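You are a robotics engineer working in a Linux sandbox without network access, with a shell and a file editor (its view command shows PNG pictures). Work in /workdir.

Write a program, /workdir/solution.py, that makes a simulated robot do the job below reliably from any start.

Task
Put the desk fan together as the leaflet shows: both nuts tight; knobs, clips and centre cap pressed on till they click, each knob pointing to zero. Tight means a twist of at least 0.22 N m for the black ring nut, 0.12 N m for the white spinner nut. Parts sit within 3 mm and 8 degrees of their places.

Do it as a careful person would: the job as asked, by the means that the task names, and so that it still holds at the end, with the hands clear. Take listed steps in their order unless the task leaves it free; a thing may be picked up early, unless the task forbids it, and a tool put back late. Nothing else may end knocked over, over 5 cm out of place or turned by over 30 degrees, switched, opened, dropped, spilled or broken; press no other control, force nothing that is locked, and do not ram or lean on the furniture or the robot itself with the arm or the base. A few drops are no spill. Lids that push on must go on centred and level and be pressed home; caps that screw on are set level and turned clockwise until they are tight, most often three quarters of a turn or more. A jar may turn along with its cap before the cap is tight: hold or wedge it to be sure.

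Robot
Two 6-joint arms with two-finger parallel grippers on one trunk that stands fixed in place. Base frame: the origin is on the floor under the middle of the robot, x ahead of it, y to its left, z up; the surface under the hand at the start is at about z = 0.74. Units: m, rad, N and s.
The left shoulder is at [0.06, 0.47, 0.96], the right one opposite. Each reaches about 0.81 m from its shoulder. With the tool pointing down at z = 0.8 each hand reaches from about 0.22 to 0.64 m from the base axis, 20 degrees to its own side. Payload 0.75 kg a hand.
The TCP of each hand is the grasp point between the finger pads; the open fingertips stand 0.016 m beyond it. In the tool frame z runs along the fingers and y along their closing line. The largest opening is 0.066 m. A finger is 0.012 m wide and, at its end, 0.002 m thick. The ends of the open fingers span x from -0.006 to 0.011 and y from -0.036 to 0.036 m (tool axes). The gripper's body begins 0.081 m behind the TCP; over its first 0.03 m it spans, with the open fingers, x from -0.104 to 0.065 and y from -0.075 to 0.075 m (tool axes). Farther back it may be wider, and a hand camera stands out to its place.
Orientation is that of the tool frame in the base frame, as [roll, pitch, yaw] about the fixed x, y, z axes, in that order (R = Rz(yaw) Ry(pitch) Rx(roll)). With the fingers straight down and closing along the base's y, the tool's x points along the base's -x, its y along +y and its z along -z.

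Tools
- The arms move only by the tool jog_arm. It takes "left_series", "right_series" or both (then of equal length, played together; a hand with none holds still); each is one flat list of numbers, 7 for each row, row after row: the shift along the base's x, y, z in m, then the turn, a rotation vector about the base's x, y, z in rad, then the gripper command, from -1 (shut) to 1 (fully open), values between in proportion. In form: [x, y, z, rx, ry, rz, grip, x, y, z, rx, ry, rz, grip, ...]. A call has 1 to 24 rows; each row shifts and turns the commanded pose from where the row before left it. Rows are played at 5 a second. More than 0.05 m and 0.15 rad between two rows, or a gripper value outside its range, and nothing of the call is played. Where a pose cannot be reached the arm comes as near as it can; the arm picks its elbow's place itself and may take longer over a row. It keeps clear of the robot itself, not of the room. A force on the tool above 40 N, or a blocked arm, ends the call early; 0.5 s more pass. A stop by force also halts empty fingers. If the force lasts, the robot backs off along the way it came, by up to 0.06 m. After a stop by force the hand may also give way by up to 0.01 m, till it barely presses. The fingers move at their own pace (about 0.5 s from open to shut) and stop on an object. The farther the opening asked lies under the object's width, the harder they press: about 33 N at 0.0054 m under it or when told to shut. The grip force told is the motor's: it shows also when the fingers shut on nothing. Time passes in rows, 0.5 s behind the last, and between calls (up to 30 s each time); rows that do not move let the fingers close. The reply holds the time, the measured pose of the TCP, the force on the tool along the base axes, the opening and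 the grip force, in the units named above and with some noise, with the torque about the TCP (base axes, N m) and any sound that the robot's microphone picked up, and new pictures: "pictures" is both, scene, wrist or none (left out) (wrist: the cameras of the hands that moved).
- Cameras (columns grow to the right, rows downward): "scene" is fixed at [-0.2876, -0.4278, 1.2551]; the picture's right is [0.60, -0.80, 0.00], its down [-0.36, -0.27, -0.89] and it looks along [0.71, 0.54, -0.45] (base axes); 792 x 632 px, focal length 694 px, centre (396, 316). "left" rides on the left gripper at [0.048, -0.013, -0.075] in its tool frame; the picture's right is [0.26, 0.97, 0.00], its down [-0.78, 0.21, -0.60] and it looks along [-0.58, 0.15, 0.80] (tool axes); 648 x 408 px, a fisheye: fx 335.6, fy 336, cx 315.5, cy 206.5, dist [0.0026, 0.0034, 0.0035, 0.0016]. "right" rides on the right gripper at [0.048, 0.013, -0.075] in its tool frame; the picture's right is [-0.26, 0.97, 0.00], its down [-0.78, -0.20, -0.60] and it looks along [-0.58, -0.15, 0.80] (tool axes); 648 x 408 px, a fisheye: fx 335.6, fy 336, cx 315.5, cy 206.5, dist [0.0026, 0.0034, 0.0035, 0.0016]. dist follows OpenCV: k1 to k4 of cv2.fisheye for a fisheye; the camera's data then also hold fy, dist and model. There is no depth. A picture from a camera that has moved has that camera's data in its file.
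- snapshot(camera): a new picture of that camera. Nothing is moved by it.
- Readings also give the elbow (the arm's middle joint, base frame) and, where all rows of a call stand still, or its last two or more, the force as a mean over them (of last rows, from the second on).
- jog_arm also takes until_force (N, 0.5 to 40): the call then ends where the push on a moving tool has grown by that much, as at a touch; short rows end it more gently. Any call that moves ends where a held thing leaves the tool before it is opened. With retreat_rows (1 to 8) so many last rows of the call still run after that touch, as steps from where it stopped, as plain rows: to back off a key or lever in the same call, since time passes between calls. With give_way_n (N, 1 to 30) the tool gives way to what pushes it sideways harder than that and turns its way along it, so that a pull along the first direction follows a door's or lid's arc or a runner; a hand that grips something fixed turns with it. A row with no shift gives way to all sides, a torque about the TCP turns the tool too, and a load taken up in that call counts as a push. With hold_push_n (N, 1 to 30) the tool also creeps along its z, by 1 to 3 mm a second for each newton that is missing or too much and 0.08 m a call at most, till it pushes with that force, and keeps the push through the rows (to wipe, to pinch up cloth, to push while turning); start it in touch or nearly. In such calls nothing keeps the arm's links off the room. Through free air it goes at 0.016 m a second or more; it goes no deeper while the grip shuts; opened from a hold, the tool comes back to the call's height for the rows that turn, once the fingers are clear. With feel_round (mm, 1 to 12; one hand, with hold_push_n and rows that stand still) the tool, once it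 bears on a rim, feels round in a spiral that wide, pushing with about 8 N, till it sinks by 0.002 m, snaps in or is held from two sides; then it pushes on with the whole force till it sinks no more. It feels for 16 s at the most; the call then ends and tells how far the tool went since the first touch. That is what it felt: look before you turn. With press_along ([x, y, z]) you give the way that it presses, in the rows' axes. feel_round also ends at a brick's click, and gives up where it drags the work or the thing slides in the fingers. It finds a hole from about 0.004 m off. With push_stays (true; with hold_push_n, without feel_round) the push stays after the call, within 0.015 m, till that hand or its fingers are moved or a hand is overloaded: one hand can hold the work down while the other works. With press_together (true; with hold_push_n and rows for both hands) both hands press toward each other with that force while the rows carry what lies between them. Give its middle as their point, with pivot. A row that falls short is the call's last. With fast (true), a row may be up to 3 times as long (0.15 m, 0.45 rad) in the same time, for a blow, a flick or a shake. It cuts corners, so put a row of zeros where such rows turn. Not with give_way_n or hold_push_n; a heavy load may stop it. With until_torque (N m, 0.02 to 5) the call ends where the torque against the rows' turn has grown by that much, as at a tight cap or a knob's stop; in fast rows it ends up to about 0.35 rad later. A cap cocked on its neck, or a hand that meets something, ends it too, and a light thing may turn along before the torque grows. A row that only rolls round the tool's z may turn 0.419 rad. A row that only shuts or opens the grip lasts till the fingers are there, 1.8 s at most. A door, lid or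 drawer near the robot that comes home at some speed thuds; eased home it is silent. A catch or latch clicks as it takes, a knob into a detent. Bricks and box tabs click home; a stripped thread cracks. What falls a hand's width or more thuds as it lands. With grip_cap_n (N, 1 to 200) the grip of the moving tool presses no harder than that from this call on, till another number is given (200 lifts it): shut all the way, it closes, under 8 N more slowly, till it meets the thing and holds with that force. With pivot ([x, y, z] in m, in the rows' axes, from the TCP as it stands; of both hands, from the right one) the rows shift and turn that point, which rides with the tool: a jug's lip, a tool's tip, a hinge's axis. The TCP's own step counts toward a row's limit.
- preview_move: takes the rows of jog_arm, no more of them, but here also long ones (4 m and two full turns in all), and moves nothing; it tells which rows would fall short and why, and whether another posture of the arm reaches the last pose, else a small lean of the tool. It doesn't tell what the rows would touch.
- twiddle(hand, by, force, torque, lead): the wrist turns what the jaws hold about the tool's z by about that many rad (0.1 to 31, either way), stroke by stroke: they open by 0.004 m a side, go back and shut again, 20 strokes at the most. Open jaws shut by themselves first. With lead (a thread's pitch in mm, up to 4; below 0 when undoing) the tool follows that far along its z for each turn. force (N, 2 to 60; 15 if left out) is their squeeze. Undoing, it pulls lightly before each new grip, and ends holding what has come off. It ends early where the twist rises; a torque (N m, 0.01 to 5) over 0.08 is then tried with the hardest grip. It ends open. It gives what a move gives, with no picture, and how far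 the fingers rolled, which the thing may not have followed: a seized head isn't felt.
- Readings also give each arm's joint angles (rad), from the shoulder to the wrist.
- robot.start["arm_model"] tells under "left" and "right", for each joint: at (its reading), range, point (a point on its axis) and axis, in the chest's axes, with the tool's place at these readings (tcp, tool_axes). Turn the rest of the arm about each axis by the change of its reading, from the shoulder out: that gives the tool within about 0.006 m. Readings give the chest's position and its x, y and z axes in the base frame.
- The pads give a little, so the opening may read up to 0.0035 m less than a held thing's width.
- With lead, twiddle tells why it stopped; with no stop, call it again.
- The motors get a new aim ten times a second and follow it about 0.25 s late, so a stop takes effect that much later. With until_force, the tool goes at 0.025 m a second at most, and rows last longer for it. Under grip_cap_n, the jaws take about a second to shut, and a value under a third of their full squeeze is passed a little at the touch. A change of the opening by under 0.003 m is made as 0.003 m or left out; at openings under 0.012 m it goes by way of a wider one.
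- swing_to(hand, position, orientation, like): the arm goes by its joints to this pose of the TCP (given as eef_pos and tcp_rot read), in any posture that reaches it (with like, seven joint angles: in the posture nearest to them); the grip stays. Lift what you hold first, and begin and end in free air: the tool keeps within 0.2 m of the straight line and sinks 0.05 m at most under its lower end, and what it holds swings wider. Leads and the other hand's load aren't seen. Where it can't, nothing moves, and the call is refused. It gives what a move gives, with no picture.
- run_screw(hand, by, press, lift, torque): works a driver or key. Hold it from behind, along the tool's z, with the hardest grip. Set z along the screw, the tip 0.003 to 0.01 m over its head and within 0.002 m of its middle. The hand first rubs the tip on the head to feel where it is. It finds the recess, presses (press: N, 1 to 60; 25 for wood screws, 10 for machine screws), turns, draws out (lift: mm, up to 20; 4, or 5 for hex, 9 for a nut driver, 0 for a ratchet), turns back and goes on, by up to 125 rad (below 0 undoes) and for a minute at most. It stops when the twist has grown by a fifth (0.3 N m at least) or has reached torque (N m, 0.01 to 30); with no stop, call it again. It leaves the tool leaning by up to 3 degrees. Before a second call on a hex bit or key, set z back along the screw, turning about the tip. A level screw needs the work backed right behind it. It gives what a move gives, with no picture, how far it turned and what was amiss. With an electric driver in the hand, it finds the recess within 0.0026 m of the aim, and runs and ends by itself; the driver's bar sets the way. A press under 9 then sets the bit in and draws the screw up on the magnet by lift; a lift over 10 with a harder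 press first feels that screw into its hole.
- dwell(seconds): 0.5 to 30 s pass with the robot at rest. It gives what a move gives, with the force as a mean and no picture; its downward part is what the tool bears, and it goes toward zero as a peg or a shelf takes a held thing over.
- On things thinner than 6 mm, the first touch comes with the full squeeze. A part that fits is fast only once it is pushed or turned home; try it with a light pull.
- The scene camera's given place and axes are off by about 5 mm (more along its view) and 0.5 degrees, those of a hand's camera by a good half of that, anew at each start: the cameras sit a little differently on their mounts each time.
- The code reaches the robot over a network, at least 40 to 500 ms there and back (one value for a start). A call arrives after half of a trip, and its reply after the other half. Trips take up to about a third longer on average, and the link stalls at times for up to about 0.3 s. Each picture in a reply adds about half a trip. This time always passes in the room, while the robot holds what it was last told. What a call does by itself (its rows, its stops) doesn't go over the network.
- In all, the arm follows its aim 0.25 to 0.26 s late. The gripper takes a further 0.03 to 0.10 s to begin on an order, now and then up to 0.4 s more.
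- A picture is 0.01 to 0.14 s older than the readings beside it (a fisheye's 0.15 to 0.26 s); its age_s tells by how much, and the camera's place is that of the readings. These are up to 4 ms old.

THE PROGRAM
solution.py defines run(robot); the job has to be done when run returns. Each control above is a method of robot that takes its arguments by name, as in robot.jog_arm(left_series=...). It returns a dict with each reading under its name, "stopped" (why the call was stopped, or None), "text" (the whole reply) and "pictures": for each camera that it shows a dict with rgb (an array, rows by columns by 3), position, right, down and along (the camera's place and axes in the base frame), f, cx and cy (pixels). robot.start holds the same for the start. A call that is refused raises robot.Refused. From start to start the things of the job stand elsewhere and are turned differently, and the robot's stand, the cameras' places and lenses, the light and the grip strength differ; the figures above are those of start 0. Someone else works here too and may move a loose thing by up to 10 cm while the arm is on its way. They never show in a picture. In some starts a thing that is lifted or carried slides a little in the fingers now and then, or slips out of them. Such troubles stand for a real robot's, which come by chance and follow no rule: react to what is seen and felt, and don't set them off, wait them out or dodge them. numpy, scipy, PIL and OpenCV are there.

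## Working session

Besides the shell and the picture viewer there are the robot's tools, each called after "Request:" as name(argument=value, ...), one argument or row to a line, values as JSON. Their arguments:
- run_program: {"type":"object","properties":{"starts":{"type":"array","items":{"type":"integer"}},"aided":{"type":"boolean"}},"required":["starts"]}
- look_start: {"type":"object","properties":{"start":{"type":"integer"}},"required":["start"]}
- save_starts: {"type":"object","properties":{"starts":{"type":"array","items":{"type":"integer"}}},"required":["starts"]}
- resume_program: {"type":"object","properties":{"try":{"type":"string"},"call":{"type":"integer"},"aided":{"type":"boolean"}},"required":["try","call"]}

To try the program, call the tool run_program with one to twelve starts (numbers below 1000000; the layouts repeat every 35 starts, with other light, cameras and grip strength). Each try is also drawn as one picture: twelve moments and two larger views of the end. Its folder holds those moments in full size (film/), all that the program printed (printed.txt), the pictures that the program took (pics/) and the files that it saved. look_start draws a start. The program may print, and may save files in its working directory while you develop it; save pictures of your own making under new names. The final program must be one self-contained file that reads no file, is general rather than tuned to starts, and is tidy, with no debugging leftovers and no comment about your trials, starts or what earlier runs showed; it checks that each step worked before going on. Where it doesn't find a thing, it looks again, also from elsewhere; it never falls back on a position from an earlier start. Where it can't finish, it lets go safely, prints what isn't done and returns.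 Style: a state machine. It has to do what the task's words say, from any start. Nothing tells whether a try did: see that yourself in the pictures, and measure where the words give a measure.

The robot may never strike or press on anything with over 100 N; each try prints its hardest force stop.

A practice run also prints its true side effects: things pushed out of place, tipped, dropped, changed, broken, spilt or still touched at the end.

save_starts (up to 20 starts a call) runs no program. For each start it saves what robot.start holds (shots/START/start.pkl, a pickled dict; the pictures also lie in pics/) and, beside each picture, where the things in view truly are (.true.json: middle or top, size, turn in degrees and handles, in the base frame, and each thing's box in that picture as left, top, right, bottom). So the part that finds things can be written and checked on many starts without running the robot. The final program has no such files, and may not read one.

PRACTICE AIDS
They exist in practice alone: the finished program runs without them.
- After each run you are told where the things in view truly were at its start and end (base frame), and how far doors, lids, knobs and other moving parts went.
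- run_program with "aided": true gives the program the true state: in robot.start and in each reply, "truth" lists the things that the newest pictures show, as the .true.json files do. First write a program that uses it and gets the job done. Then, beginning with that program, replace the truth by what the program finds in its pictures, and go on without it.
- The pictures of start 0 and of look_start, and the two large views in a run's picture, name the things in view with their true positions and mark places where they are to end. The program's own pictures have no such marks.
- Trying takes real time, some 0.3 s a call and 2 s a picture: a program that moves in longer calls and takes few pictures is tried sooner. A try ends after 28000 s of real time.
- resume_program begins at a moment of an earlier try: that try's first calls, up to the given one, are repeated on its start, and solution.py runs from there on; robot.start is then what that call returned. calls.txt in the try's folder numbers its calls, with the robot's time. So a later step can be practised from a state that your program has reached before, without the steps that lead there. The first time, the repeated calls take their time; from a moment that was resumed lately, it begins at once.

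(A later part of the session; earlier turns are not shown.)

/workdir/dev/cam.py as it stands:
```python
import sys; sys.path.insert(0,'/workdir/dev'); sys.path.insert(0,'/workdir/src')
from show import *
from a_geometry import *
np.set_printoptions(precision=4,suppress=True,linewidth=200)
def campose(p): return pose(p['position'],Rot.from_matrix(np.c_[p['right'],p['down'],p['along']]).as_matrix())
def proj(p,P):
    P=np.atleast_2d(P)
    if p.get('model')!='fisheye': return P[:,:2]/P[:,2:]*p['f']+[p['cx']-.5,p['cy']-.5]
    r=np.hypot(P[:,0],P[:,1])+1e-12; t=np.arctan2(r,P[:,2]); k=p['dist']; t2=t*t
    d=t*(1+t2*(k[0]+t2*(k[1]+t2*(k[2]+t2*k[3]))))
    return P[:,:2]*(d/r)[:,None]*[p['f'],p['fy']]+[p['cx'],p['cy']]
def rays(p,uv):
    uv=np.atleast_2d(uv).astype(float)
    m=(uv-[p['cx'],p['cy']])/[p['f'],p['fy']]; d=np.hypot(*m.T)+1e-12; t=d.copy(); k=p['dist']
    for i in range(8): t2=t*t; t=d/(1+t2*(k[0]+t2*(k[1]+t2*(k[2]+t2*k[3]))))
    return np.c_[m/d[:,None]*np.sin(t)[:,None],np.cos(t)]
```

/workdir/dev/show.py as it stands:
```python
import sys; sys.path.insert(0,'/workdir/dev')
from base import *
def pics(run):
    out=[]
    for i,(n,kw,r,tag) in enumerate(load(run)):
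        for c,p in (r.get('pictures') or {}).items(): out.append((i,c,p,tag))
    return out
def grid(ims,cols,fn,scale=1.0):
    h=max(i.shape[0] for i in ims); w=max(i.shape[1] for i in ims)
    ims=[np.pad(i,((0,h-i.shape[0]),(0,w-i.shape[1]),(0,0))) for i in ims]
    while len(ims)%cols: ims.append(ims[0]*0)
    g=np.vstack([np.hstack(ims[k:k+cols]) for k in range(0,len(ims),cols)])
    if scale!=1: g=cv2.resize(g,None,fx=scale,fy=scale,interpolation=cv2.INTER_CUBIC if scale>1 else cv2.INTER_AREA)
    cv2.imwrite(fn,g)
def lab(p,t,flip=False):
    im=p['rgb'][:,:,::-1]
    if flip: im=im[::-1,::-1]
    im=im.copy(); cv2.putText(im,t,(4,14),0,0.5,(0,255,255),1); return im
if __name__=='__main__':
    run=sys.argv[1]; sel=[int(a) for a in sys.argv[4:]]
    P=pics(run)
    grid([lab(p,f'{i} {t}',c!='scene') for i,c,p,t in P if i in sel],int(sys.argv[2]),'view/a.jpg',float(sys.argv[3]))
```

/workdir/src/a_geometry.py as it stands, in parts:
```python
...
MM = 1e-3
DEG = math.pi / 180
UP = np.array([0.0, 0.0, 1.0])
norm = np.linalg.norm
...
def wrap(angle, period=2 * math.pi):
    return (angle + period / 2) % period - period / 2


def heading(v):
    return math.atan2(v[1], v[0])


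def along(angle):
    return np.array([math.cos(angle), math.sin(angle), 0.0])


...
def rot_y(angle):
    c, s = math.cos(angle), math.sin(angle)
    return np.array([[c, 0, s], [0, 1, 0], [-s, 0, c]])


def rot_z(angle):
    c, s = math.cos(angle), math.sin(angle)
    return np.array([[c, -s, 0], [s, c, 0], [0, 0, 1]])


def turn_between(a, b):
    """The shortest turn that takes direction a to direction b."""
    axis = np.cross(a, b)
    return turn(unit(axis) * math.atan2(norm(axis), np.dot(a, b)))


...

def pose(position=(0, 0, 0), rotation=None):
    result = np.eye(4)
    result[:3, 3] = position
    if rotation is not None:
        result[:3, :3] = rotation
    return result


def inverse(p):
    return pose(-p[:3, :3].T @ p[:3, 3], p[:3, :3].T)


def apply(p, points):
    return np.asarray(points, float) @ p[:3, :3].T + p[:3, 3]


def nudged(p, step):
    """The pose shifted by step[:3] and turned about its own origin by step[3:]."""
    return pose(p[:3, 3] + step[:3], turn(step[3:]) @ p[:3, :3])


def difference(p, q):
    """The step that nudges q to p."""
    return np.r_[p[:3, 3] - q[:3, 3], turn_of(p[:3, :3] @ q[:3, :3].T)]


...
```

View /workdir/view/a.jpg

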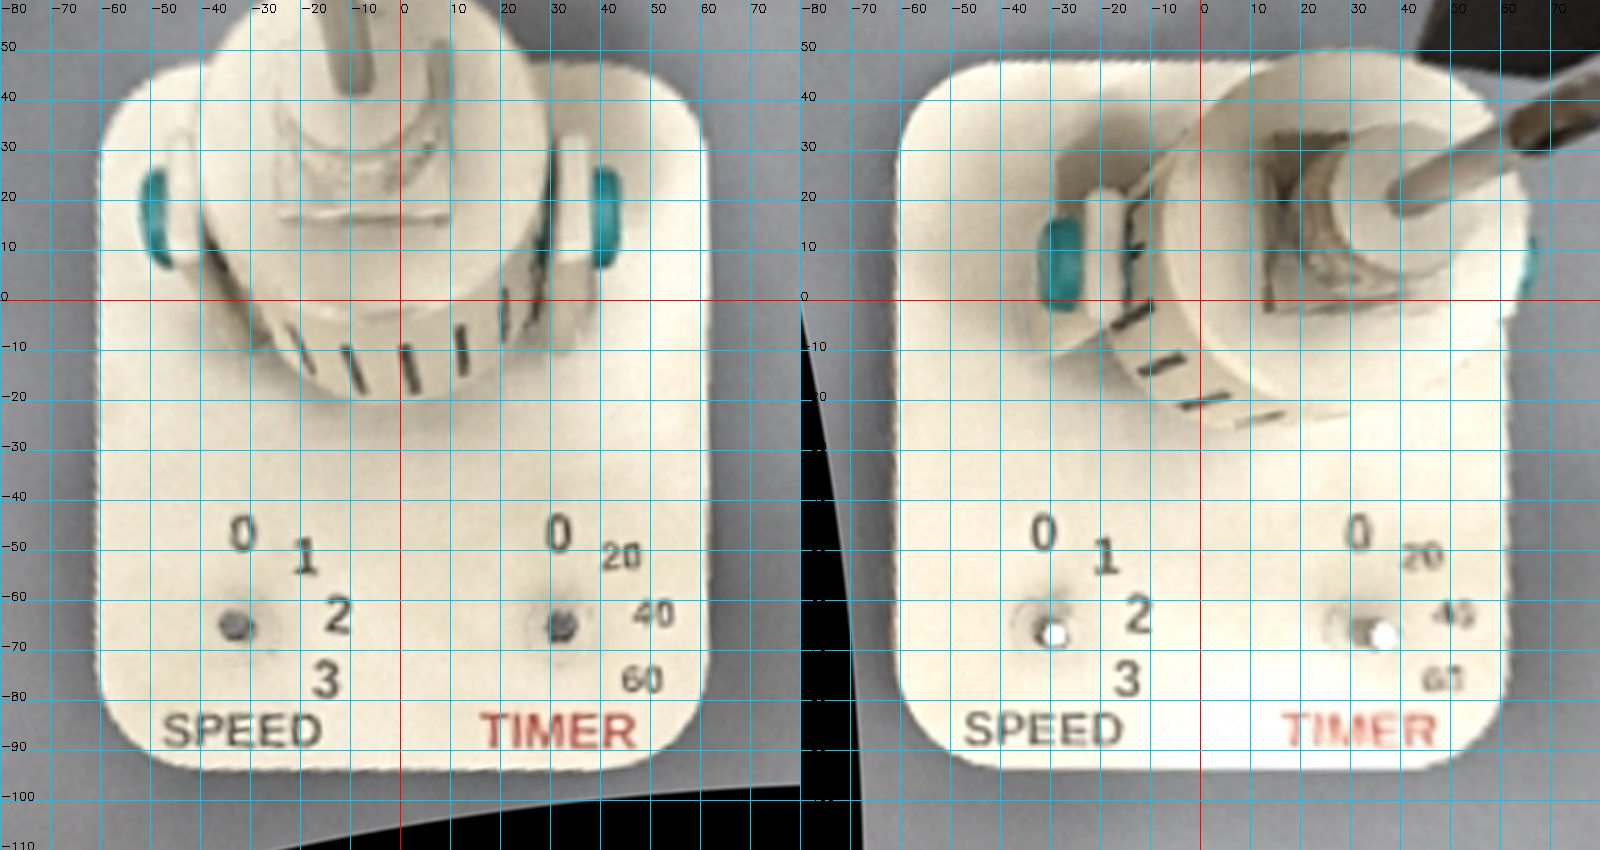

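```bash
cd /workdir; cat > src/b_shapes.py <<'E'
from a_geometry import *  # BUILD-DROP

# ----------------------------------------------------------------------------------------------
# Shapes: a body is a list of solids, each a rounded rectangle drawn out along its own z.
# ----------------------------------------------------------------------------------------------

# What lies on the inner side of an edge.  ANY marks a crease, where either side may be lighter.
ANY, LIGHT, DARK, TEAL, WARM = range(5)


def rounded_outline(a, b, radius, count):
    """Points and outward normals, evenly spread round a rounded rectangle of half sides a, b."""
    core = np.array([a - radius, b - radius])
    arc = radius * math.pi / 2
    lengths = np.array([2 * core[1], arc, 2 * core[0], arc] * 2)
    ends = np.r_[0, np.cumsum(lengths)]
    way = (np.arange(count) + 0.5) / count * ends[-1]
    angle = np.interp(way, ends, np.repeat(np.arange(5), 2)[:9] * math.pi / 2)
    corners = core * [[1, -1], [1, 1], [1, 1], [-1, 1], [-1, 1], [-1, -1], [-1, -1], [1, -1], [1, -1]]
    normals = np.c_[np.cos(angle), np.sin(angle)]
    centres = np.c_[np.interp(way, ends, corners[:, 0]), np.interp(way, ends, corners[:, 1])]
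    return centres + radius * normals, normals


def lifted(flat, z):
    return np.c_[flat, np.full(len(flat), z)]


class Solid:
    """Sizes are given in millimetres.  `shows` names the edges that can be seen in a picture:
    t top outline, c its near part (a crease), b bottom outline, s sides, h top of the hole."""

    def __init__(self, outline, z, look=LIGHT, shows="tcbs", at=None, hole=None, pitch=2.5,
                 solid=True):
        self.outline = np.resize(np.array(outline, float), 3) * MM
        self.hole = None if hole is None else np.resize(np.array(hole, float), 3) * MM
        self.z = np.array(z, float) * MM
        self.look, self.shows, self.solid = look, shows, solid
        self.at = np.eye(4) if at is None else at
        self.to_local = inverse(self.at)
        a, b, radius = self.outline
        count = 4 * max(3, round((4 * (a + b) - 1.72 * radius) / (4 * pitch * MM)))
        self.rim = rounded_outline(a, b, radius, count)
        self.bore = None if hole is None else rounded_outline(*self.hole, count)
        steps = max(2, round((z[1] - z[0]) / pitch))
        self.heights = np.interp((np.arange(steps) + 0.5) / steps, [0, 1], self.z)

    def edges(self, eye):
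        """Points, tangents, outward directions, looks and visibility of the edges seen from eye."""
        eye = apply(self.to_local, eye)
        flat, normal = self.rim
        near = np.einsum("ij,ij->i", eye[:2] - flat, normal) > 0
        tangent = lifted(normal[:, ::-1] * [-1, 1], 0)
        rows = []
        for z, sense, name in ((self.z[1], 1, "t"), (self.z[0], -1, "b")):
            if name in self.shows:
                face_seen = (eye[2] - z) * sense > 0
                crease = near & face_seen
                seen = (near | face_seen) & (~crease | ("c" in self.shows))
                rows.append((lifted(flat, z), tangent, lifted(normal, sense),
                             np.where(crease, ANY, self.look), seen))
        if "s" in self.shows:
            for side in (1, -1):
                foot, outward = self.contour(eye, side)
                count = len(self.heights)
                rows.append((np.c_[np.tile(foot, (count, 1)), self.heights], np.tile(UP, (count, 1)),
                             np.tile(np.r_[outward, 0], (count, 1)), np.full(count, self.look),
                             np.ones(count, bool)))
        if "h" in self.shows:
            flat, normal = self.bore
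            far = np.einsum("ij,ij->i", eye[:2] - flat, normal) < 0
            rows.append((lifted(flat, self.z[1]), lifted(normal[:, ::-1] * [-1, 1], 0), lifted(-normal, 1),
                         np.full(len(flat), ANY), (~far | ("c" in self.shows)) & (eye[2] > self.z[1])))
        points, tangents, outward, looks, seen = (np.concatenate(column) for column in zip(*rows))
        rotation = self.at[:3, :3].T
        return apply(self.at, points), tangents @ rotation, outward @ rotation, looks, seen

    def contour(self, eye, side):
        """Where a ray from the eye grazes the side wall, and the wall's normal there."""
        radius = self.outline[2]
        corners = (self.outline[:2] - radius) * np.array([[1, 1], [1, -1], [-1, 1], [-1, -1]])
        offset = corners - eye[:2]
        ahead = heading(-eye)
        grazing = (side * wrap(np.arctan2(offset[:, 1], offset[:, 0]) - ahead)
                   + np.arcsin(np.minimum(1, radius / np.maximum(norm(offset, axis=1), 1e-9))))
        best = np.argmax(grazing)
        outward = along(ahead + side * (grazing[best] + math.pi / 2))[:2]
        return corners[best] + radius * outward, outward

    def hides(self, points, eye, margin):
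        """Which points lie behind this solid, grown by the margin, as seen from the eye."""
        points, eye = apply(self.to_local, points), apply(self.to_local, eye)
        ray = eye - points
        rise = np.where(np.abs(ray[:, 2]) < 1e-9, 1e-9, ray[:, 2])
        low, high = (self.z[0] - margin - points[:, 2]) / rise, (self.z[1] + margin - points[:, 2]) / rise
        enter, leave = np.maximum(np.minimum(low, high), 0), np.minimum(np.maximum(low, high), 1)
        first = points[:, :2] + ray[:, :2] * enter[:, None]
        last = points[:, :2] + ray[:, :2] * leave[:, None]
        core, radius = self.outline[:2] - self.outline[2], self.outline[2] + margin
        hit = enter < leave
        across = ray[:, 1::-1] * [1, -1]
        for axis in (across, -across, first - np.clip(first, -core, core), last - np.clip(last, -core, core)):
            nearest = np.minimum((first * axis).sum(1), (last * axis).sum(1))
            hit &= nearest <= np.abs(axis) @ core + max(radius, 1e-5) * norm(axis, axis=1)
        if self.hole is not None:
            core, radius = self.hole[:2] - self.hole[2], max(self.hole[2] - margin, 1e-5)
            hit &= np.maximum(norm(first - np.clip(first, -core, core), axis=1),
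                              norm(last - np.clip(last, -core, core), axis=1)) > radius
        return hit


class Body:
    def __init__(self, solids):
        self.solids = list(solids)

    def __add__(self, other):
        return Body(self.solids + other.solids)

    def all_edges(self, eye):
        rows = [solid.edges(eye) for solid in self.solids if solid.shows]
        return [np.concatenate(column) for column in zip(*rows)]

    def hides(self, points, eye, margin):
        hidden = np.zeros(len(points), bool)
        for solid in self.solids:
            if solid.solid:
                hidden |= solid.hides(points, eye, margin)
        return hidden

    def edges(self, eye):
        """The edges in sight from the eye: points, tangents, outward directions and looks."""
        *columns, seen = self.all_edges(eye)
        seen[seen] = ~self.hides(columns[0][seen], eye, -0.2 * MM)
        return [column[seen] for column in columns]


def placed(x=0.0, y=0.0, z=0.0, rotation=None):
    return pose(np.array([x, y, z], float) * MM, rotation)


def round_about(degrees):
    return pose(rotation=rot_z(degrees * DEG))
E
cat > src/c_view.py <<'E'
from b_shapes import *  # BUILD-DROP

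# ----------------------------------------------------------------------------------------------
# Pictures, and the fitting of bodies to their edges.
# ----------------------------------------------------------------------------------------------


class View:
    """One picture with its lens.  Points are given in the camera's frame (right, down, along)."""

    def __init__(self, picture):
        self.rgb = np.asarray(picture["rgb"], np.uint8)
        self.height, self.width = self.rgb.shape[:2]
        axes = np.c_[picture["right"], picture["down"], picture["along"]]
        self.pose = pose(picture["position"], Rotation.from_matrix(axes).as_matrix())
        self.fisheye = picture.get("model") == "fisheye"
        self.focal = np.array([picture["f"], picture.get("fy", picture["f"])], float)
        self.centre = np.array([picture["cx"], picture["cy"]], float) - (0 if self.fisheye else 0.5)
        self.bend = np.r_[np.asarray(picture.get("dist", np.zeros(4)), float)[3::-1], 1]
        self.smooth = cv2.GaussianBlur(self.rgb.astype(np.float32), (0, 0), 0.7)
        self.free = np.ones((self.height, self.width), bool)

    def project(self, points):
        points = np.asarray(points, float)
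        if not self.fisheye:
            return points[..., :2] / np.maximum(points[..., 2:], 1e-6) * self.focal + self.centre
        aside = np.hypot(points[..., :1], points[..., 1:2]) + 1e-12
        angle = np.arctan2(aside, points[..., 2:])
        return points[..., :2] * (angle * np.polyval(self.bend, angle ** 2) / aside) * self.focal + self.centre

    def rays(self, pixels):
        flat = (np.asarray(pixels, float) - self.centre) / self.focal
        bent = np.hypot(flat[..., :1], flat[..., 1:]) + 1e-12
        angle = bent if self.fisheye else np.arctan(bent)
        for _ in range(5 if self.fisheye else 0):
            angle = bent / np.polyval(self.bend, angle ** 2)
        return np.concatenate([flat / bent * np.sin(angle), np.cos(angle)], axis=-1)

    def sees(self, pixels, border=3):
        """Which pixels lie in the picture and are not covered by the hand."""
        column, row = np.round(np.nan_to_num(pixels)).astype(int).T
        inside = (column >= border) & (column < self.width - border) & (row >= border) & (row < self.height - border)
        return inside & self.free[np.clip(row, 0, self.height - 1), np.clip(column, 0, self.width - 1)]

    def colours(self, pixels):
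        pixels = np.asarray(pixels, np.float32)
        grid = pixels.reshape(-1, 1, 2) if pixels.ndim < 3 else pixels.reshape(len(pixels), -1, 2)
        found = cv2.remap(self.smooth, grid, None, cv2.INTER_LINEAR, borderMode=cv2.BORDER_REPLICATE)
        return found.reshape(pixels.shape[:-1] + (3,))


# For each look, the mix of log colours that falls where an edge is crossed from the inside.
FALLING = np.array([[0, 0, 0], [0.2, 0.3, 0.5], [-0.4, -0.4, -0.2], [-1, 0.5, 0.5], [1, 0, -1]], np.float32)


def edge_strength(inner, outer, looks):
    """How strongly the colours on the two sides speak of an edge with that look."""
    mean = (inner + outer).sum(-1) / 6
    strength = norm(inner - outer, axis=-1) / np.sqrt(mean + 12)
    fall = np.einsum("n...c,nc->n...", np.log((inner + 12) / (outer + 12)), FALLING[looks])
    plain = (looks == ANY).reshape((-1,) + (1,) * (fall.ndim - 1))
    return np.where(plain | (fall > 0), strength, 0)


class Outline:
    """The edges of a body as they should lie in a picture.  `blockers` are (body, pose) pairs."""

    def __init__(self, view, body, where, blockers=()):
        points, tangents, outward, looks = body.edges(inverse(where)[:3, 3])
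        points = apply(where, points)
        seen = view.sees(view.project(points))
        for other, other_where in blockers:
            back = inverse(other_where)
            seen[seen] = ~other.hides(apply(back, points[seen]), back[:3, 3], 1.0 * MM)
        self.points, self.looks = points[seen], looks[seen]
        self.pixels = view.project(self.points)
        self.slopes = np.stack([view.project(self.points + 1e-5 * axis) - self.pixels for axis in np.eye(3)], 2) / 1e-5
        tangents, outward = (np.einsum("nij,nj->ni", self.slopes, v[seen] @ where[:3, :3].T) for v in (tangents, outward))
        normals = tangents[:, ::-1] * [1, -1] / np.maximum(norm(tangents, axis=1), 1e-9)[:, None]
        self.normals = normals * np.where((normals * outward).sum(1) < 0, -1, 1)[:, None]

    def __len__(self):
        return len(self.points)

    def profiles(self, view, reach, step=0.5):
        """Offsets along the normals, in pixels, and the edge strength at each."""
        span = round(1 / step)
        offsets = np.arange(-round(reach / step) - span, round(reach / step) + span + 1) * step
        colours = view.colours(self.pixels[:, None] + offsets[:, None] * self.normals[:, None])
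        return offsets[span:-span], edge_strength(colours[:, :-2 * span], colours[:, 2 * span:], self.looks)

    def match(self, view, spread):
        """For each point, how far off the likeliest edge lies along its normal, and how sure that is."""
        offsets, strength = self.profiles(view, 2.5 * spread + 1)
        before, middle, after = strength[:, :-2], strength[:, 1:-1], strength[:, 2:]
        sure = np.where((middle > before) & (middle >= after), middle ** 2 / (middle ** 2 + 1.5), 0)
        best = np.argmax(sure * np.exp(-0.5 * (offsets[1:-1] / (1.5 * spread)) ** 2), axis=1)
        pick = np.arange(len(self)), best
        curve = np.minimum(before[pick] - 2 * middle[pick] + after[pick], -1e-6)
        shift = np.clip(0.5 * (before[pick] - after[pick]) / curve, -1, 1)
        return offsets[1:-1][best] + shift * (offsets[1] - offsets[0]), sure[pick]

    def jacobian(self, origin):
        """How the points move along their normals for a step of the body in the camera's frame."""
        by_shift = np.einsum("ni,nij->nj", self.normals, self.slopes)
        return np.c_[by_shift, np.cross(self.points - origin, by_shift)]


class Fit:
    """A pose in the camera's frame, its covariance, and the share of the edges that bear it out."""

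    def __init__(self, where, covariance=None, support=0.0, count=0):
        self.where, self.covariance, self.support, self.count = where, covariance, support, count


def spread_of(shift, twist, axes=None):
    """Covariance of a pose from standard deviations along the given axes."""
    frame = np.kron(np.eye(2), np.eye(3) if axes is None else axes)
    return frame @ np.diag(np.r_[np.resize(shift, 3), np.resize(twist, 3)] ** 2) @ frame.T


def fit_edges(view, body, where, expected, covariance, blockers=(), spreads=(4, 3, 2, 1.5, 1, 0.8, 0.8)):
    """Draw the body's pose onto the picture's edges, held by what is expected of it."""
    prior = np.linalg.inv(covariance)
    fit = Fit(where, covariance)
    for spread in spreads:
        outline = Outline(view, body, where, blockers)
        if len(outline) < 8:
            return Fit(where, covariance)
        offsets, sure = outline.match(view, spread)
        jacobian = outline.jacobian(where[:3, 3])
        wanted = difference(expected, where)
        step = np.zeros(6)
        for _ in range(4):
            misses = offsets - jacobian @ step
            weights = sure / (1 + (misses / spread) ** 2) ** 2 / max(spread, 1.0) ** 2
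            information = jacobian.T @ (jacobian * weights[:, None]) + prior
            step = np.linalg.solve(information, jacobian.T @ (weights * offsets) + prior @ wanted)
        where = nudged(where, step)
        support = float(np.mean(sure * np.exp(-0.5 * (offsets - jacobian @ step) ** 2)))
        fit = Fit(where, np.linalg.inv(information), support, len(outline))
    return fit


def slide(view, body, where, reach, blockers=()):
    """Search the picture round a pose for the best match of the body's outline, by turning the
    camera.  Returns the score and the pose."""
    outline = Outline(view, body, where, blockers)
    if len(outline) < 8:
        return 0.0, where
    chosen = np.unique(np.linspace(0, len(outline) - 1, 160).astype(int))
    stride = max(1.5, reach / 12)
    line = np.arange(-math.ceil(reach / stride), math.ceil(reach / stride) + 1) * stride
    shifts = np.stack(np.meshgrid(line, line), -1).reshape(-1, 2)
    pixels = outline.pixels[chosen, None] + shifts
    across = outline.normals[chosen, None] * (0.6 + 0.6 * stride)
    strength = edge_strength(view.colours(pixels - across), view.colours(pixels + across), outline.looks[chosen])
    scores = (strength ** 2 / (strength ** 2 + 6)).mean(0)
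    best = np.argmax(scores)
    middle = outline.pixels.mean(0)
    swing = turn_between(view.rays(middle), view.rays(middle + shifts[best]))
    return float(scores[best]), pose(rotation=swing) @ where
E
cat > dev/geo.py <<'E'
import sys; sys.path.insert(0,'/workdir/dev'); sys.path.insert(0,'/workdir/src')
from show import *
from c_view import *
from scipy.optimize import least_squares
np.set_printoptions(precision=3,suppress=True,linewidth=200)
LC=[(0,255,255),(0,0,255),(0,255,0),(255,0,255),(255,128,0)]
def draw(view,items,s=3,crop=True,flip=True,size=None,gamma=1.0,text=''):
    im=view.rgb[:,:,::-1]
    if gamma!=1: im=(255*(im/255.)**gamma).astype(np.uint8)
    outs=[Outline(view,*it) for it in items]
    x0,y0,x1,y1=0,0,view.width,view.height
    if crop and sum(map(len,outs)):
        px=np.vstack([o.pixels for o in outs]); x0,y0=np.maximum(px.min(0)-14,0).astype(int); x1,y1=np.minimum(px.max(0)+14,[view.width,view.height]).astype(int)
    if size: s=size/max(x1-x0,y1-y0)
    im=cv2.resize(im[y0:y1,x0:x1],None,fx=s,fy=s,interpolation=cv2.INTER_CUBIC)
    for o in outs:
        for p,n,l in zip(o.pixels,o.normals,o.looks):
            c=(p-[x0,y0]+.5)*s-.5; t=np.array([n[1],-n[0]])*1.2
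            cv2.line(im,tuple(((c-t)*8).astype(int).tolist()),tuple(((c+t)*8).astype(int).tolist()),LC[l],1,cv2.LINE_AA,3)
    im=np.ascontiguousarray(im[::-1,::-1] if flip and view.fisheye else im)
    if text: cv2.putText(im,text,(3,12),0,.45,(0,0,0),3); cv2.putText(im,text,(3,12),0,.45,(255,255,255),1)
    return im
def darkmask(view):
    d=(view.smooth.max(2)<70).astype(np.uint8); n,l,st,_=cv2.connectedComponentsWithStats(d)
    m=np.isin(l,[k for k in range(1,n) if st[k,4]>6000])
    view.free=~cv2.dilate(m.astype(np.uint8),np.ones((7,7))).astype(bool)
def calibrate(make,par,free,views,poses,spreads=(2,1.5,1,1,0.8),cov=None,exp=None,verbose=True):
    """joint fit of shape parameters and poses"""
    par=dict(par); poses=list(poses)
    for sp in spreads:
        b=make(par); H=np.eye(len(free))*0.3; g=np.zeros(len(free)); tot=[]
        bs=[make({**par,k:par[k]+1e-4}) for k in free]
        for i,v in enumerate(views):
            c=spread_of(0.02,0.2) if cov is None else cov[i]; e=poses[i] if exp is None else exp[i]
            poses[i]=W=fit_edges(v,b,poses[i],e,c,spreads=(sp,sp)).where
            eye=inverse(W)[:3,3]; pts,_,_,_,seen=b.all_edges(eye)
            seen[seen]=~b.hides(pts[seen],eye,-0.2*MM); seen[seen]=v.sees(v.project(apply(W,pts[seen])))
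            o=Outline(v,b,W); assert len(o)==seen.sum()
            off,sure=o.match(v,sp); w=sure/(1+(off/sp)**2)**2; J=o.jacobian(W[:3,3])
            Jp=[]
            for bb in bs:
                p2=bb.all_edges(eye)[0]
                Jp.append(np.einsum('ni,ni->n',J[:,:3],((p2-pts)[seen]/1e-4)@W[:3,:3].T) if len(p2)==len(pts) else np.zeros(len(o)))
            Jp=np.array(Jp).T
            A_=J.T@(J*w[:,None])+np.linalg.inv(c); B=J.T@(Jp*w[:,None]); Ai=np.linalg.inv(A_)
            H+=Jp.T@(Jp*w[:,None])-B.T@Ai@B; g+=Jp.T@(w*off)-B.T@Ai@(J.T@(w*off)+np.linalg.inv(c)@difference(e,W)); tot.append(np.mean(sure*np.exp(-.5*off**2)))
        d=np.linalg.solve(H,g)
        for k,x in zip(free,d): par[k]+=x
    if verbose:
        print('support',np.array(tot)); print(', '.join(f'{k}={par[k]:.2f}({s:.2f})' for k,s in zip(free,np.sqrt(np.diag(np.linalg.inv(H))))))
    return par,poses
E
cat > dev/g_stand.py <<'E'
from geo import *
import pickle
def make(p):
    S=[Solid((62,72,p['br']),(0,p['bh']),at=placed(0,p['by']),pitch=4,shows='tbs'),
       Solid(p['hr'],(p['h0'],p['h1'])),
       Solid((p['sq'],p['sq'],.3),(p['h1'],p['sq1']),ANY,'tc'),
       Solid(p['nr'],(p['sq1'],p['n1']),ANY,'tc'),
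       Solid(p['sr'],(p['n1'],144),ANY,'ts')]
    for sx in(-1,1):
        S+=[Solid(p['kr'],(p['bh'],p['k1']),ANY,'tc',at=placed(sx*p['kx'],p['ky']),pitch=1.5),
            Solid((3,10,2),(p['bh'],78),shows='',at=placed(sx*31,0)),
            Solid(p['pr'],(p['p0'],p['p1']),TEAL,'ts',at=placed(0,0,p['pz'],rot_y(sx*90*DEG)))]
    for k in range(18):
        S.append(Solid(((p['v1']-p['v0'])/2,p['vw'],.1),(p['hr']-.1,p['hr']),DARK,'t',at=round_about(p['va']+20*k)@placed(0,0,(p['v1']+p['v0'])/2,rot_y(90*DEG)),solid=False,pitch=3))
    return Body(S)
par=dict(br=20,bh=22,by=-24,hr=26,h0=50,h1=89,sq=12,sq1=93,nr=10.5,n1=103.3,sr=3,kr=3,k1=30.5,kx=32,ky=-67,pr=7.5,p0=34,p1=39,pz=68,v0=56,v1=78,vw=1,va=0)
if __name__=='__main__':
    P={i:p for i,c,p,t in pics('runs/005_start16') if c=='left' and 0<i<=40}
    W=pose([0.383,0.113,0.748],rot_z(-83*DEG))@pose([0,0.024,0])
    views=[View(p) for p in P.values()]; poses=[]
    b=make(par)
    for v in views:
        darkmask(v); C=nudged(v.pose,np.r_[0.003,0.002,0.002,-2*DEG,3.1*DEG,0]); w=inverse(C)@W
        t=time.time(); s,w=slide(v,b,w,25); t1=time.time(); f=fit_edges(v,b,w,w,spread_of(0.01,0.05)); print(s,f.support,f.count,t1-t,time.time()-t1); poses.append(f.where)
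    grid([draw(v,[(b,w)],size=640) for v,w in list(zip(views,poses))[1:13:2]],3,'view/a.jpg')
    pickle.dump(poses,open('view/poses.pkl','wb'))
E
python3 dev/g_stand.py
```

```text
0.5457943081855774 0.538469017892447 412 0.02692723274230957 0.07039022445678711
0.5589774250984192 0.5173603561000948 423 0.020176172256469727 0.06485652923583984
0.5878980159759521 0.5578307601495829 428 0.020152807235717773 0.06050443649291992
0.5386189222335815 0.5592274636850179 440 0.018731117248535156 0.067840576171875
0.46651721000671387 0.5135665711057071 416 0.021168231964111328 0.06103801727294922
0.46805208921432495 0.5351406805329016 422 0.018549680709838867 0.06586790084838867
0.5196324586868286 0.47148287017344764 308 0.01990222930908203 0.05959630012512207
0.49688273668289185 0.5789338734142745 321 0.028206825256347656 0.08041977882385254
0.5175105333328247 0.5814187160022247 344 0.029729127883911133 0.06135392189025879
0.4608519971370697 0.5939452773258437 331 0.020857572555541992 0.05900454521179199
0.5288762450218201 0.5105347018559503 304 0.0238800048828125 0.06637835502624512
0.42710089683532715 0.4607885110212972 341 0.01953577995300293 0.061997175216674805
0.40987858176231384 0.4601316278103116 252 0.0192110538482666 0.058724164962768555
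```

View /workdir/view/a.jpg

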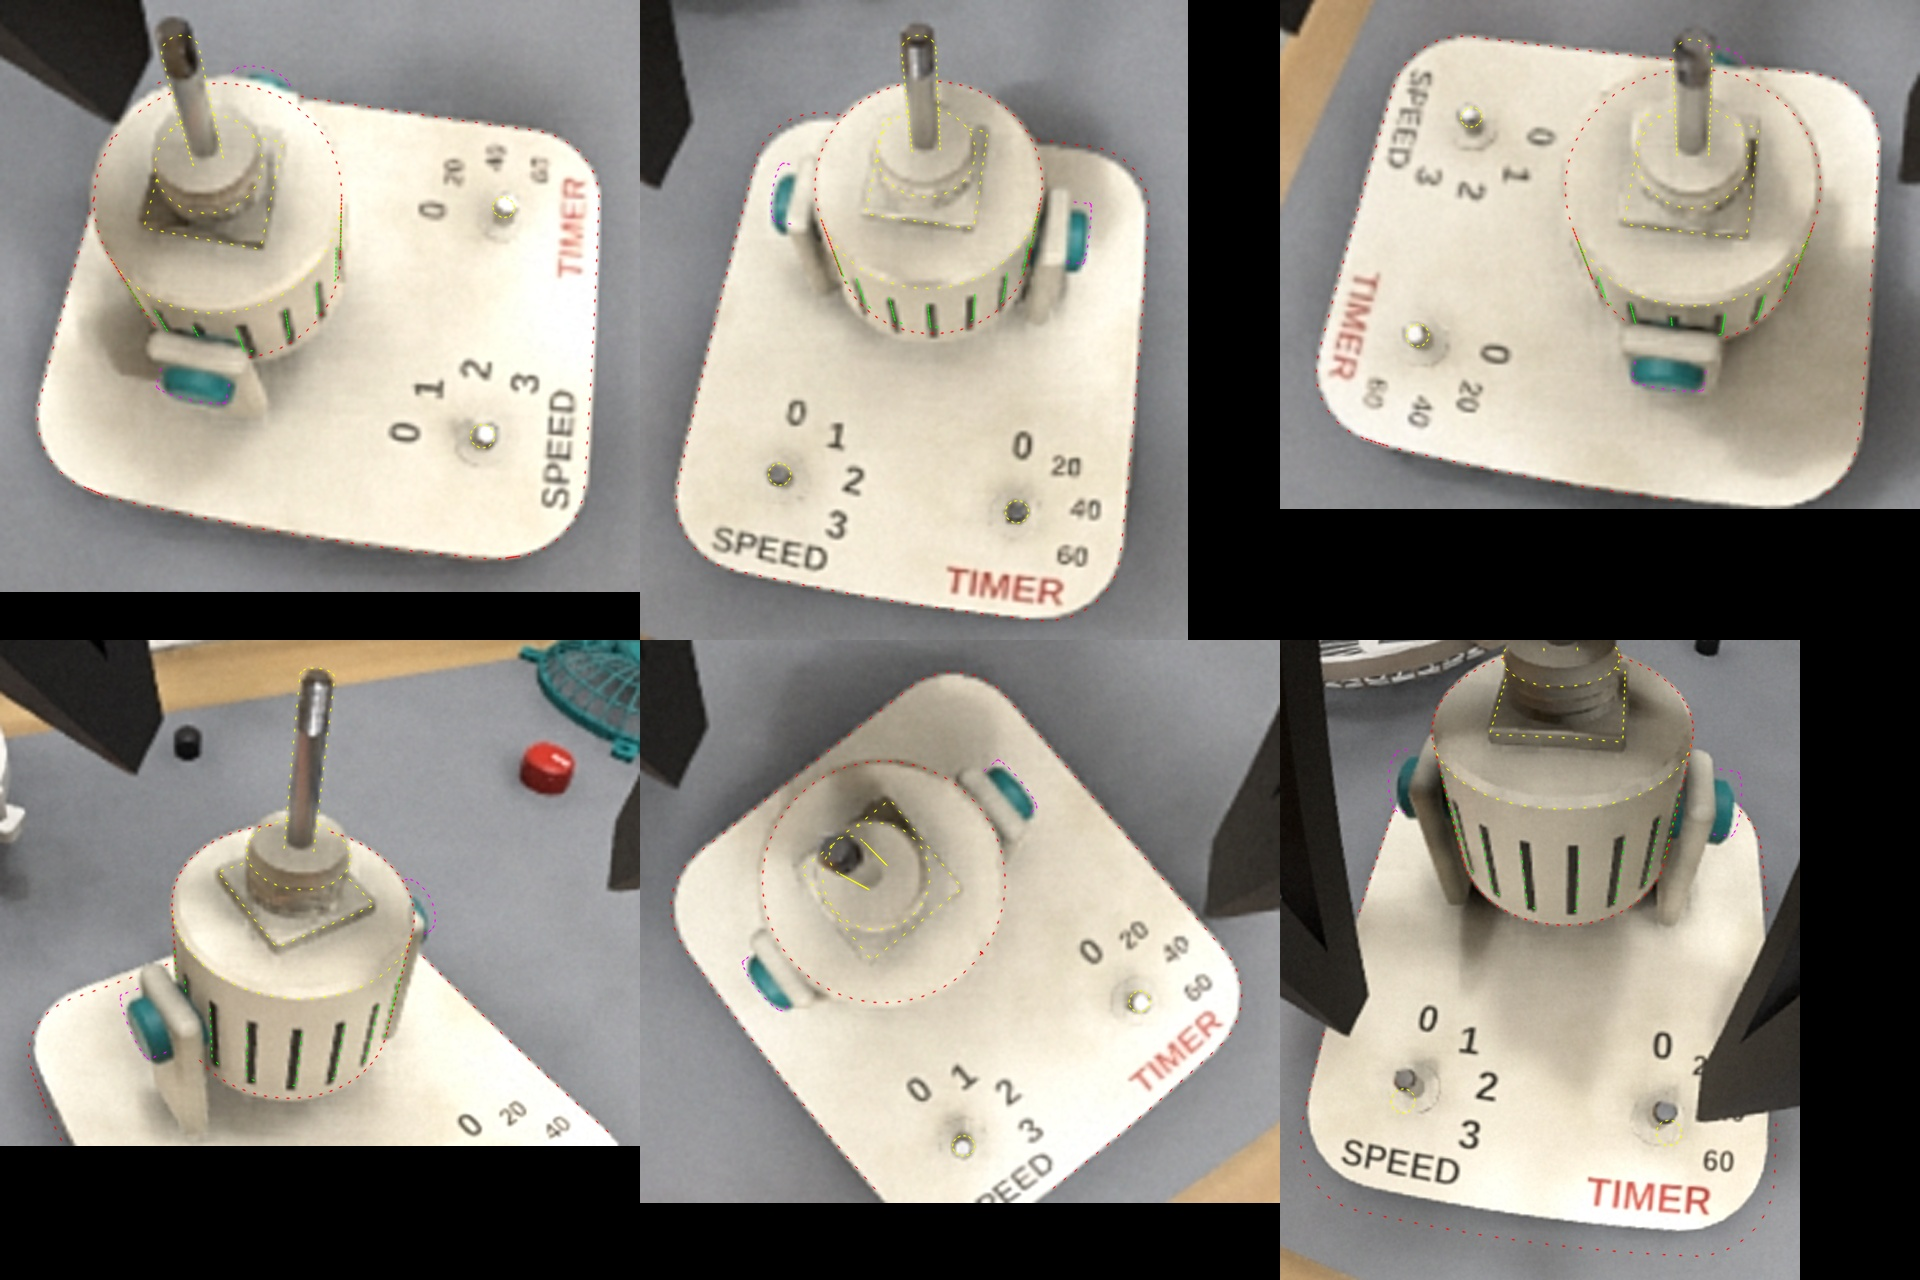

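```bash
cd /workdir; python3 - <<'E'
import re
s=open('src/b_shapes.py').read()
s=s.replace("crease = near & face_seen\n","crease = near & face_seen & self.solid\n")
s=s.replace("seen = (near | face_seen) & (~crease | (\"c\" in self.shows))","seen = (near & self.solid | face_seen) & (~crease | (\"c\" in self.shows))")
s=s.replace('''h top of the hole."""''','''h top of the hole.
    One that is not solid is a painted mark."""''')
open('src/b_shapes.py','w').write(s)
E
cat > dev/g_stand2.py <<'E'
from g_stand import *
import ba0
P={i:p for i,c,p,t in pics('runs/005_start16') if c=='left' and 0<i<=40}
views={i:View(p) for i,p in P.items()}
for v in views.values(): darkmask(v)
poses={}
for i,C in ba0.C.items():
    C=C.copy(); C[:3,3]=(C[:3,3]-[0,0,.144])*1.017+[0,0,.144]; poses[i]=inverse(C)
ids=list(poses)
par.update(h1=90,hr=27,pz=66,pr=7.5,p0=35,p1=39.5)
free=list(par)
par,ps=calibrate(make,par,free,[views[i] for i in ids],[poses[i] for i in ids],spreads=(3,3,2,2,1.5,1,1),cov=[spread_of(0.0001,0.001)]*6,exp=[poses[i] for i in ids])
par,ps=calibrate(make,par,free,[views[i] for i in ids],ps)
W=pose([0.383,0.113,0.748],rot_z(-83*DEG))@pose([0,0.024,0]); b=make(par)
poses=dict(zip(ids,ps))
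for i,v in views.items():
    if i not in poses:
        C=nudged(v.pose,np.r_[0.003,0.002,0.002,-2*DEG,3.1*DEG,0]); w=inverse(C)@W
        s,w=slide(v,b,w,25); poses[i]=fit_edges(v,b,w,w,spread_of(0.01,0.05),spreads=(8,6,4,3,2,1,1)).where
ids=list(poses)
par,ps=calibrate(make,par,free,[views[i] for i in ids],[poses[i] for i in ids],spreads=(2,1.5,1,1,1,.8,.8))
b=make(par)
for i,w in zip(ids,ps): d=difference(W@inverse(w),views[i].pose); print(i,d[:3]*1000,d[3:]/DEG)
grid([draw(views[i],[(b,w)],size=640) for i,w in list(zip(ids,ps))[1:13:2]],3,'view/a.jpg')
pickle.dump((par,dict(zip(ids,ps))),open('view/poses.pkl','wb'))
E
python3 dev/g_stand2.py
```

```text
support [0.5456 0.6142 0.719  0.7075 0.5745 0.5573]
br=22.58(0.27), bh=22.45(0.15), by=-23.34(0.06), hr=27.10(0.05), h0=44.88(0.58), h1=87.41(0.18), sq=12.88(0.07), sq1=93.22(0.25), nr=9.96(0.08), n1=106.26(0.26), sr=2.82(0.04), kr=3.39(0.08), k1=27.61(0.44), kx=32.18(0.11), ky=-66.88(0.12), pr=7.09(0.17), p0=35.00(1.83), p1=39.58(0.11), pz=62.37(0.34), v0=49.75(0.78), v1=65.06(1.30), vw=1.15(0.07), va=0.45(0.16)
support [0.6006 0.6562 0.7275 0.7349 0.6612 0.602 ]
br=22.39(0.28), bh=21.46(0.59), by=-21.94(0.13), hr=26.93(0.09), h0=45.90(0.66), h1=87.76(0.28), sq=12.86(0.09), sq1=93.65(0.33), nr=9.92(0.09), n1=106.47(0.34), sr=2.81(0.05), kr=3.39(0.08), k1=26.91(0.61), kx=32.05(0.13), ky=-65.68(0.17), pr=7.58(0.14), p0=35.00(1.83), p1=39.13(0.15), pz=62.38(0.42), v0=51.33(0.68), v1=56.95(0.98), vw=1.17(0.07), va=0.08(0.18)
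support [0.5888 0.6582 0.7334 0.7426 0.6619 0.5882 0.6661 0.7614 0.7741 0.6318 0.7553 0.7223 0.7168]
br=22.46(0.19), bh=21.58(0.23), by=-21.81(0.11), hr=26.94(0.05), h0=46.56(0.26), h1=88.11(0.18), sq=12.86(0.05), sq1=93.47(0.19), nr=9.95(0.05), n1=106.56(0.19), sr=2.81(0.03), kr=3.29(0.06), k1=26.43(0.44), kx=32.05(0.11), ky=-65.49(0.13), pr=7.56(0.09), p0=35.00(1.83), p1=39.15(0.10), pz=62.48(0.25), v0=51.69(0.24), v1=51.89(0.24), vw=1.02(0.09), va=-0.04(0.19)
4 [ 3.473   2.1759 -0.7125] [-1.757   2.3569  0.111 ]
7 [3.7719 1.2288 1.0154] [-1.6325  2.504   0.3225]
10 [4.7185 1.1753 2.8919] [-1.6522  2.5555  0.1824]
13 [5.8323 1.6385 4.6888] [-1.6362  2.6492  0.0396]
16 [6.5068 2.7652 4.4148] [-1.7501  2.6232  0.0005]
19 [5.7209 3.4047 2.9071] [-1.8416  2.5223 -0.1482]
22 [ 5.4731 -0.8599  2.7096] [-1.962   1.4302  0.7131]
25 [6.6452 0.1146 2.9919] [-0.8382  1.9948  1.2394]
28 [7.1004 1.9199 2.2794] [-0.4523  2.3623  1.4644]
31 [5.2678 4.3457 3.4885] [-2.0918  2.7867 -0.618 ]
34 [5.6717 1.1753 4.1119] [-1.8227  2.6601  0.5609]
37 [6.861  0.0534 5.2219] [-1.81    2.5412  0.8687]
40 [7.4375 0.3933 5.4644] [-1.8359  2.275   0.9036]
```

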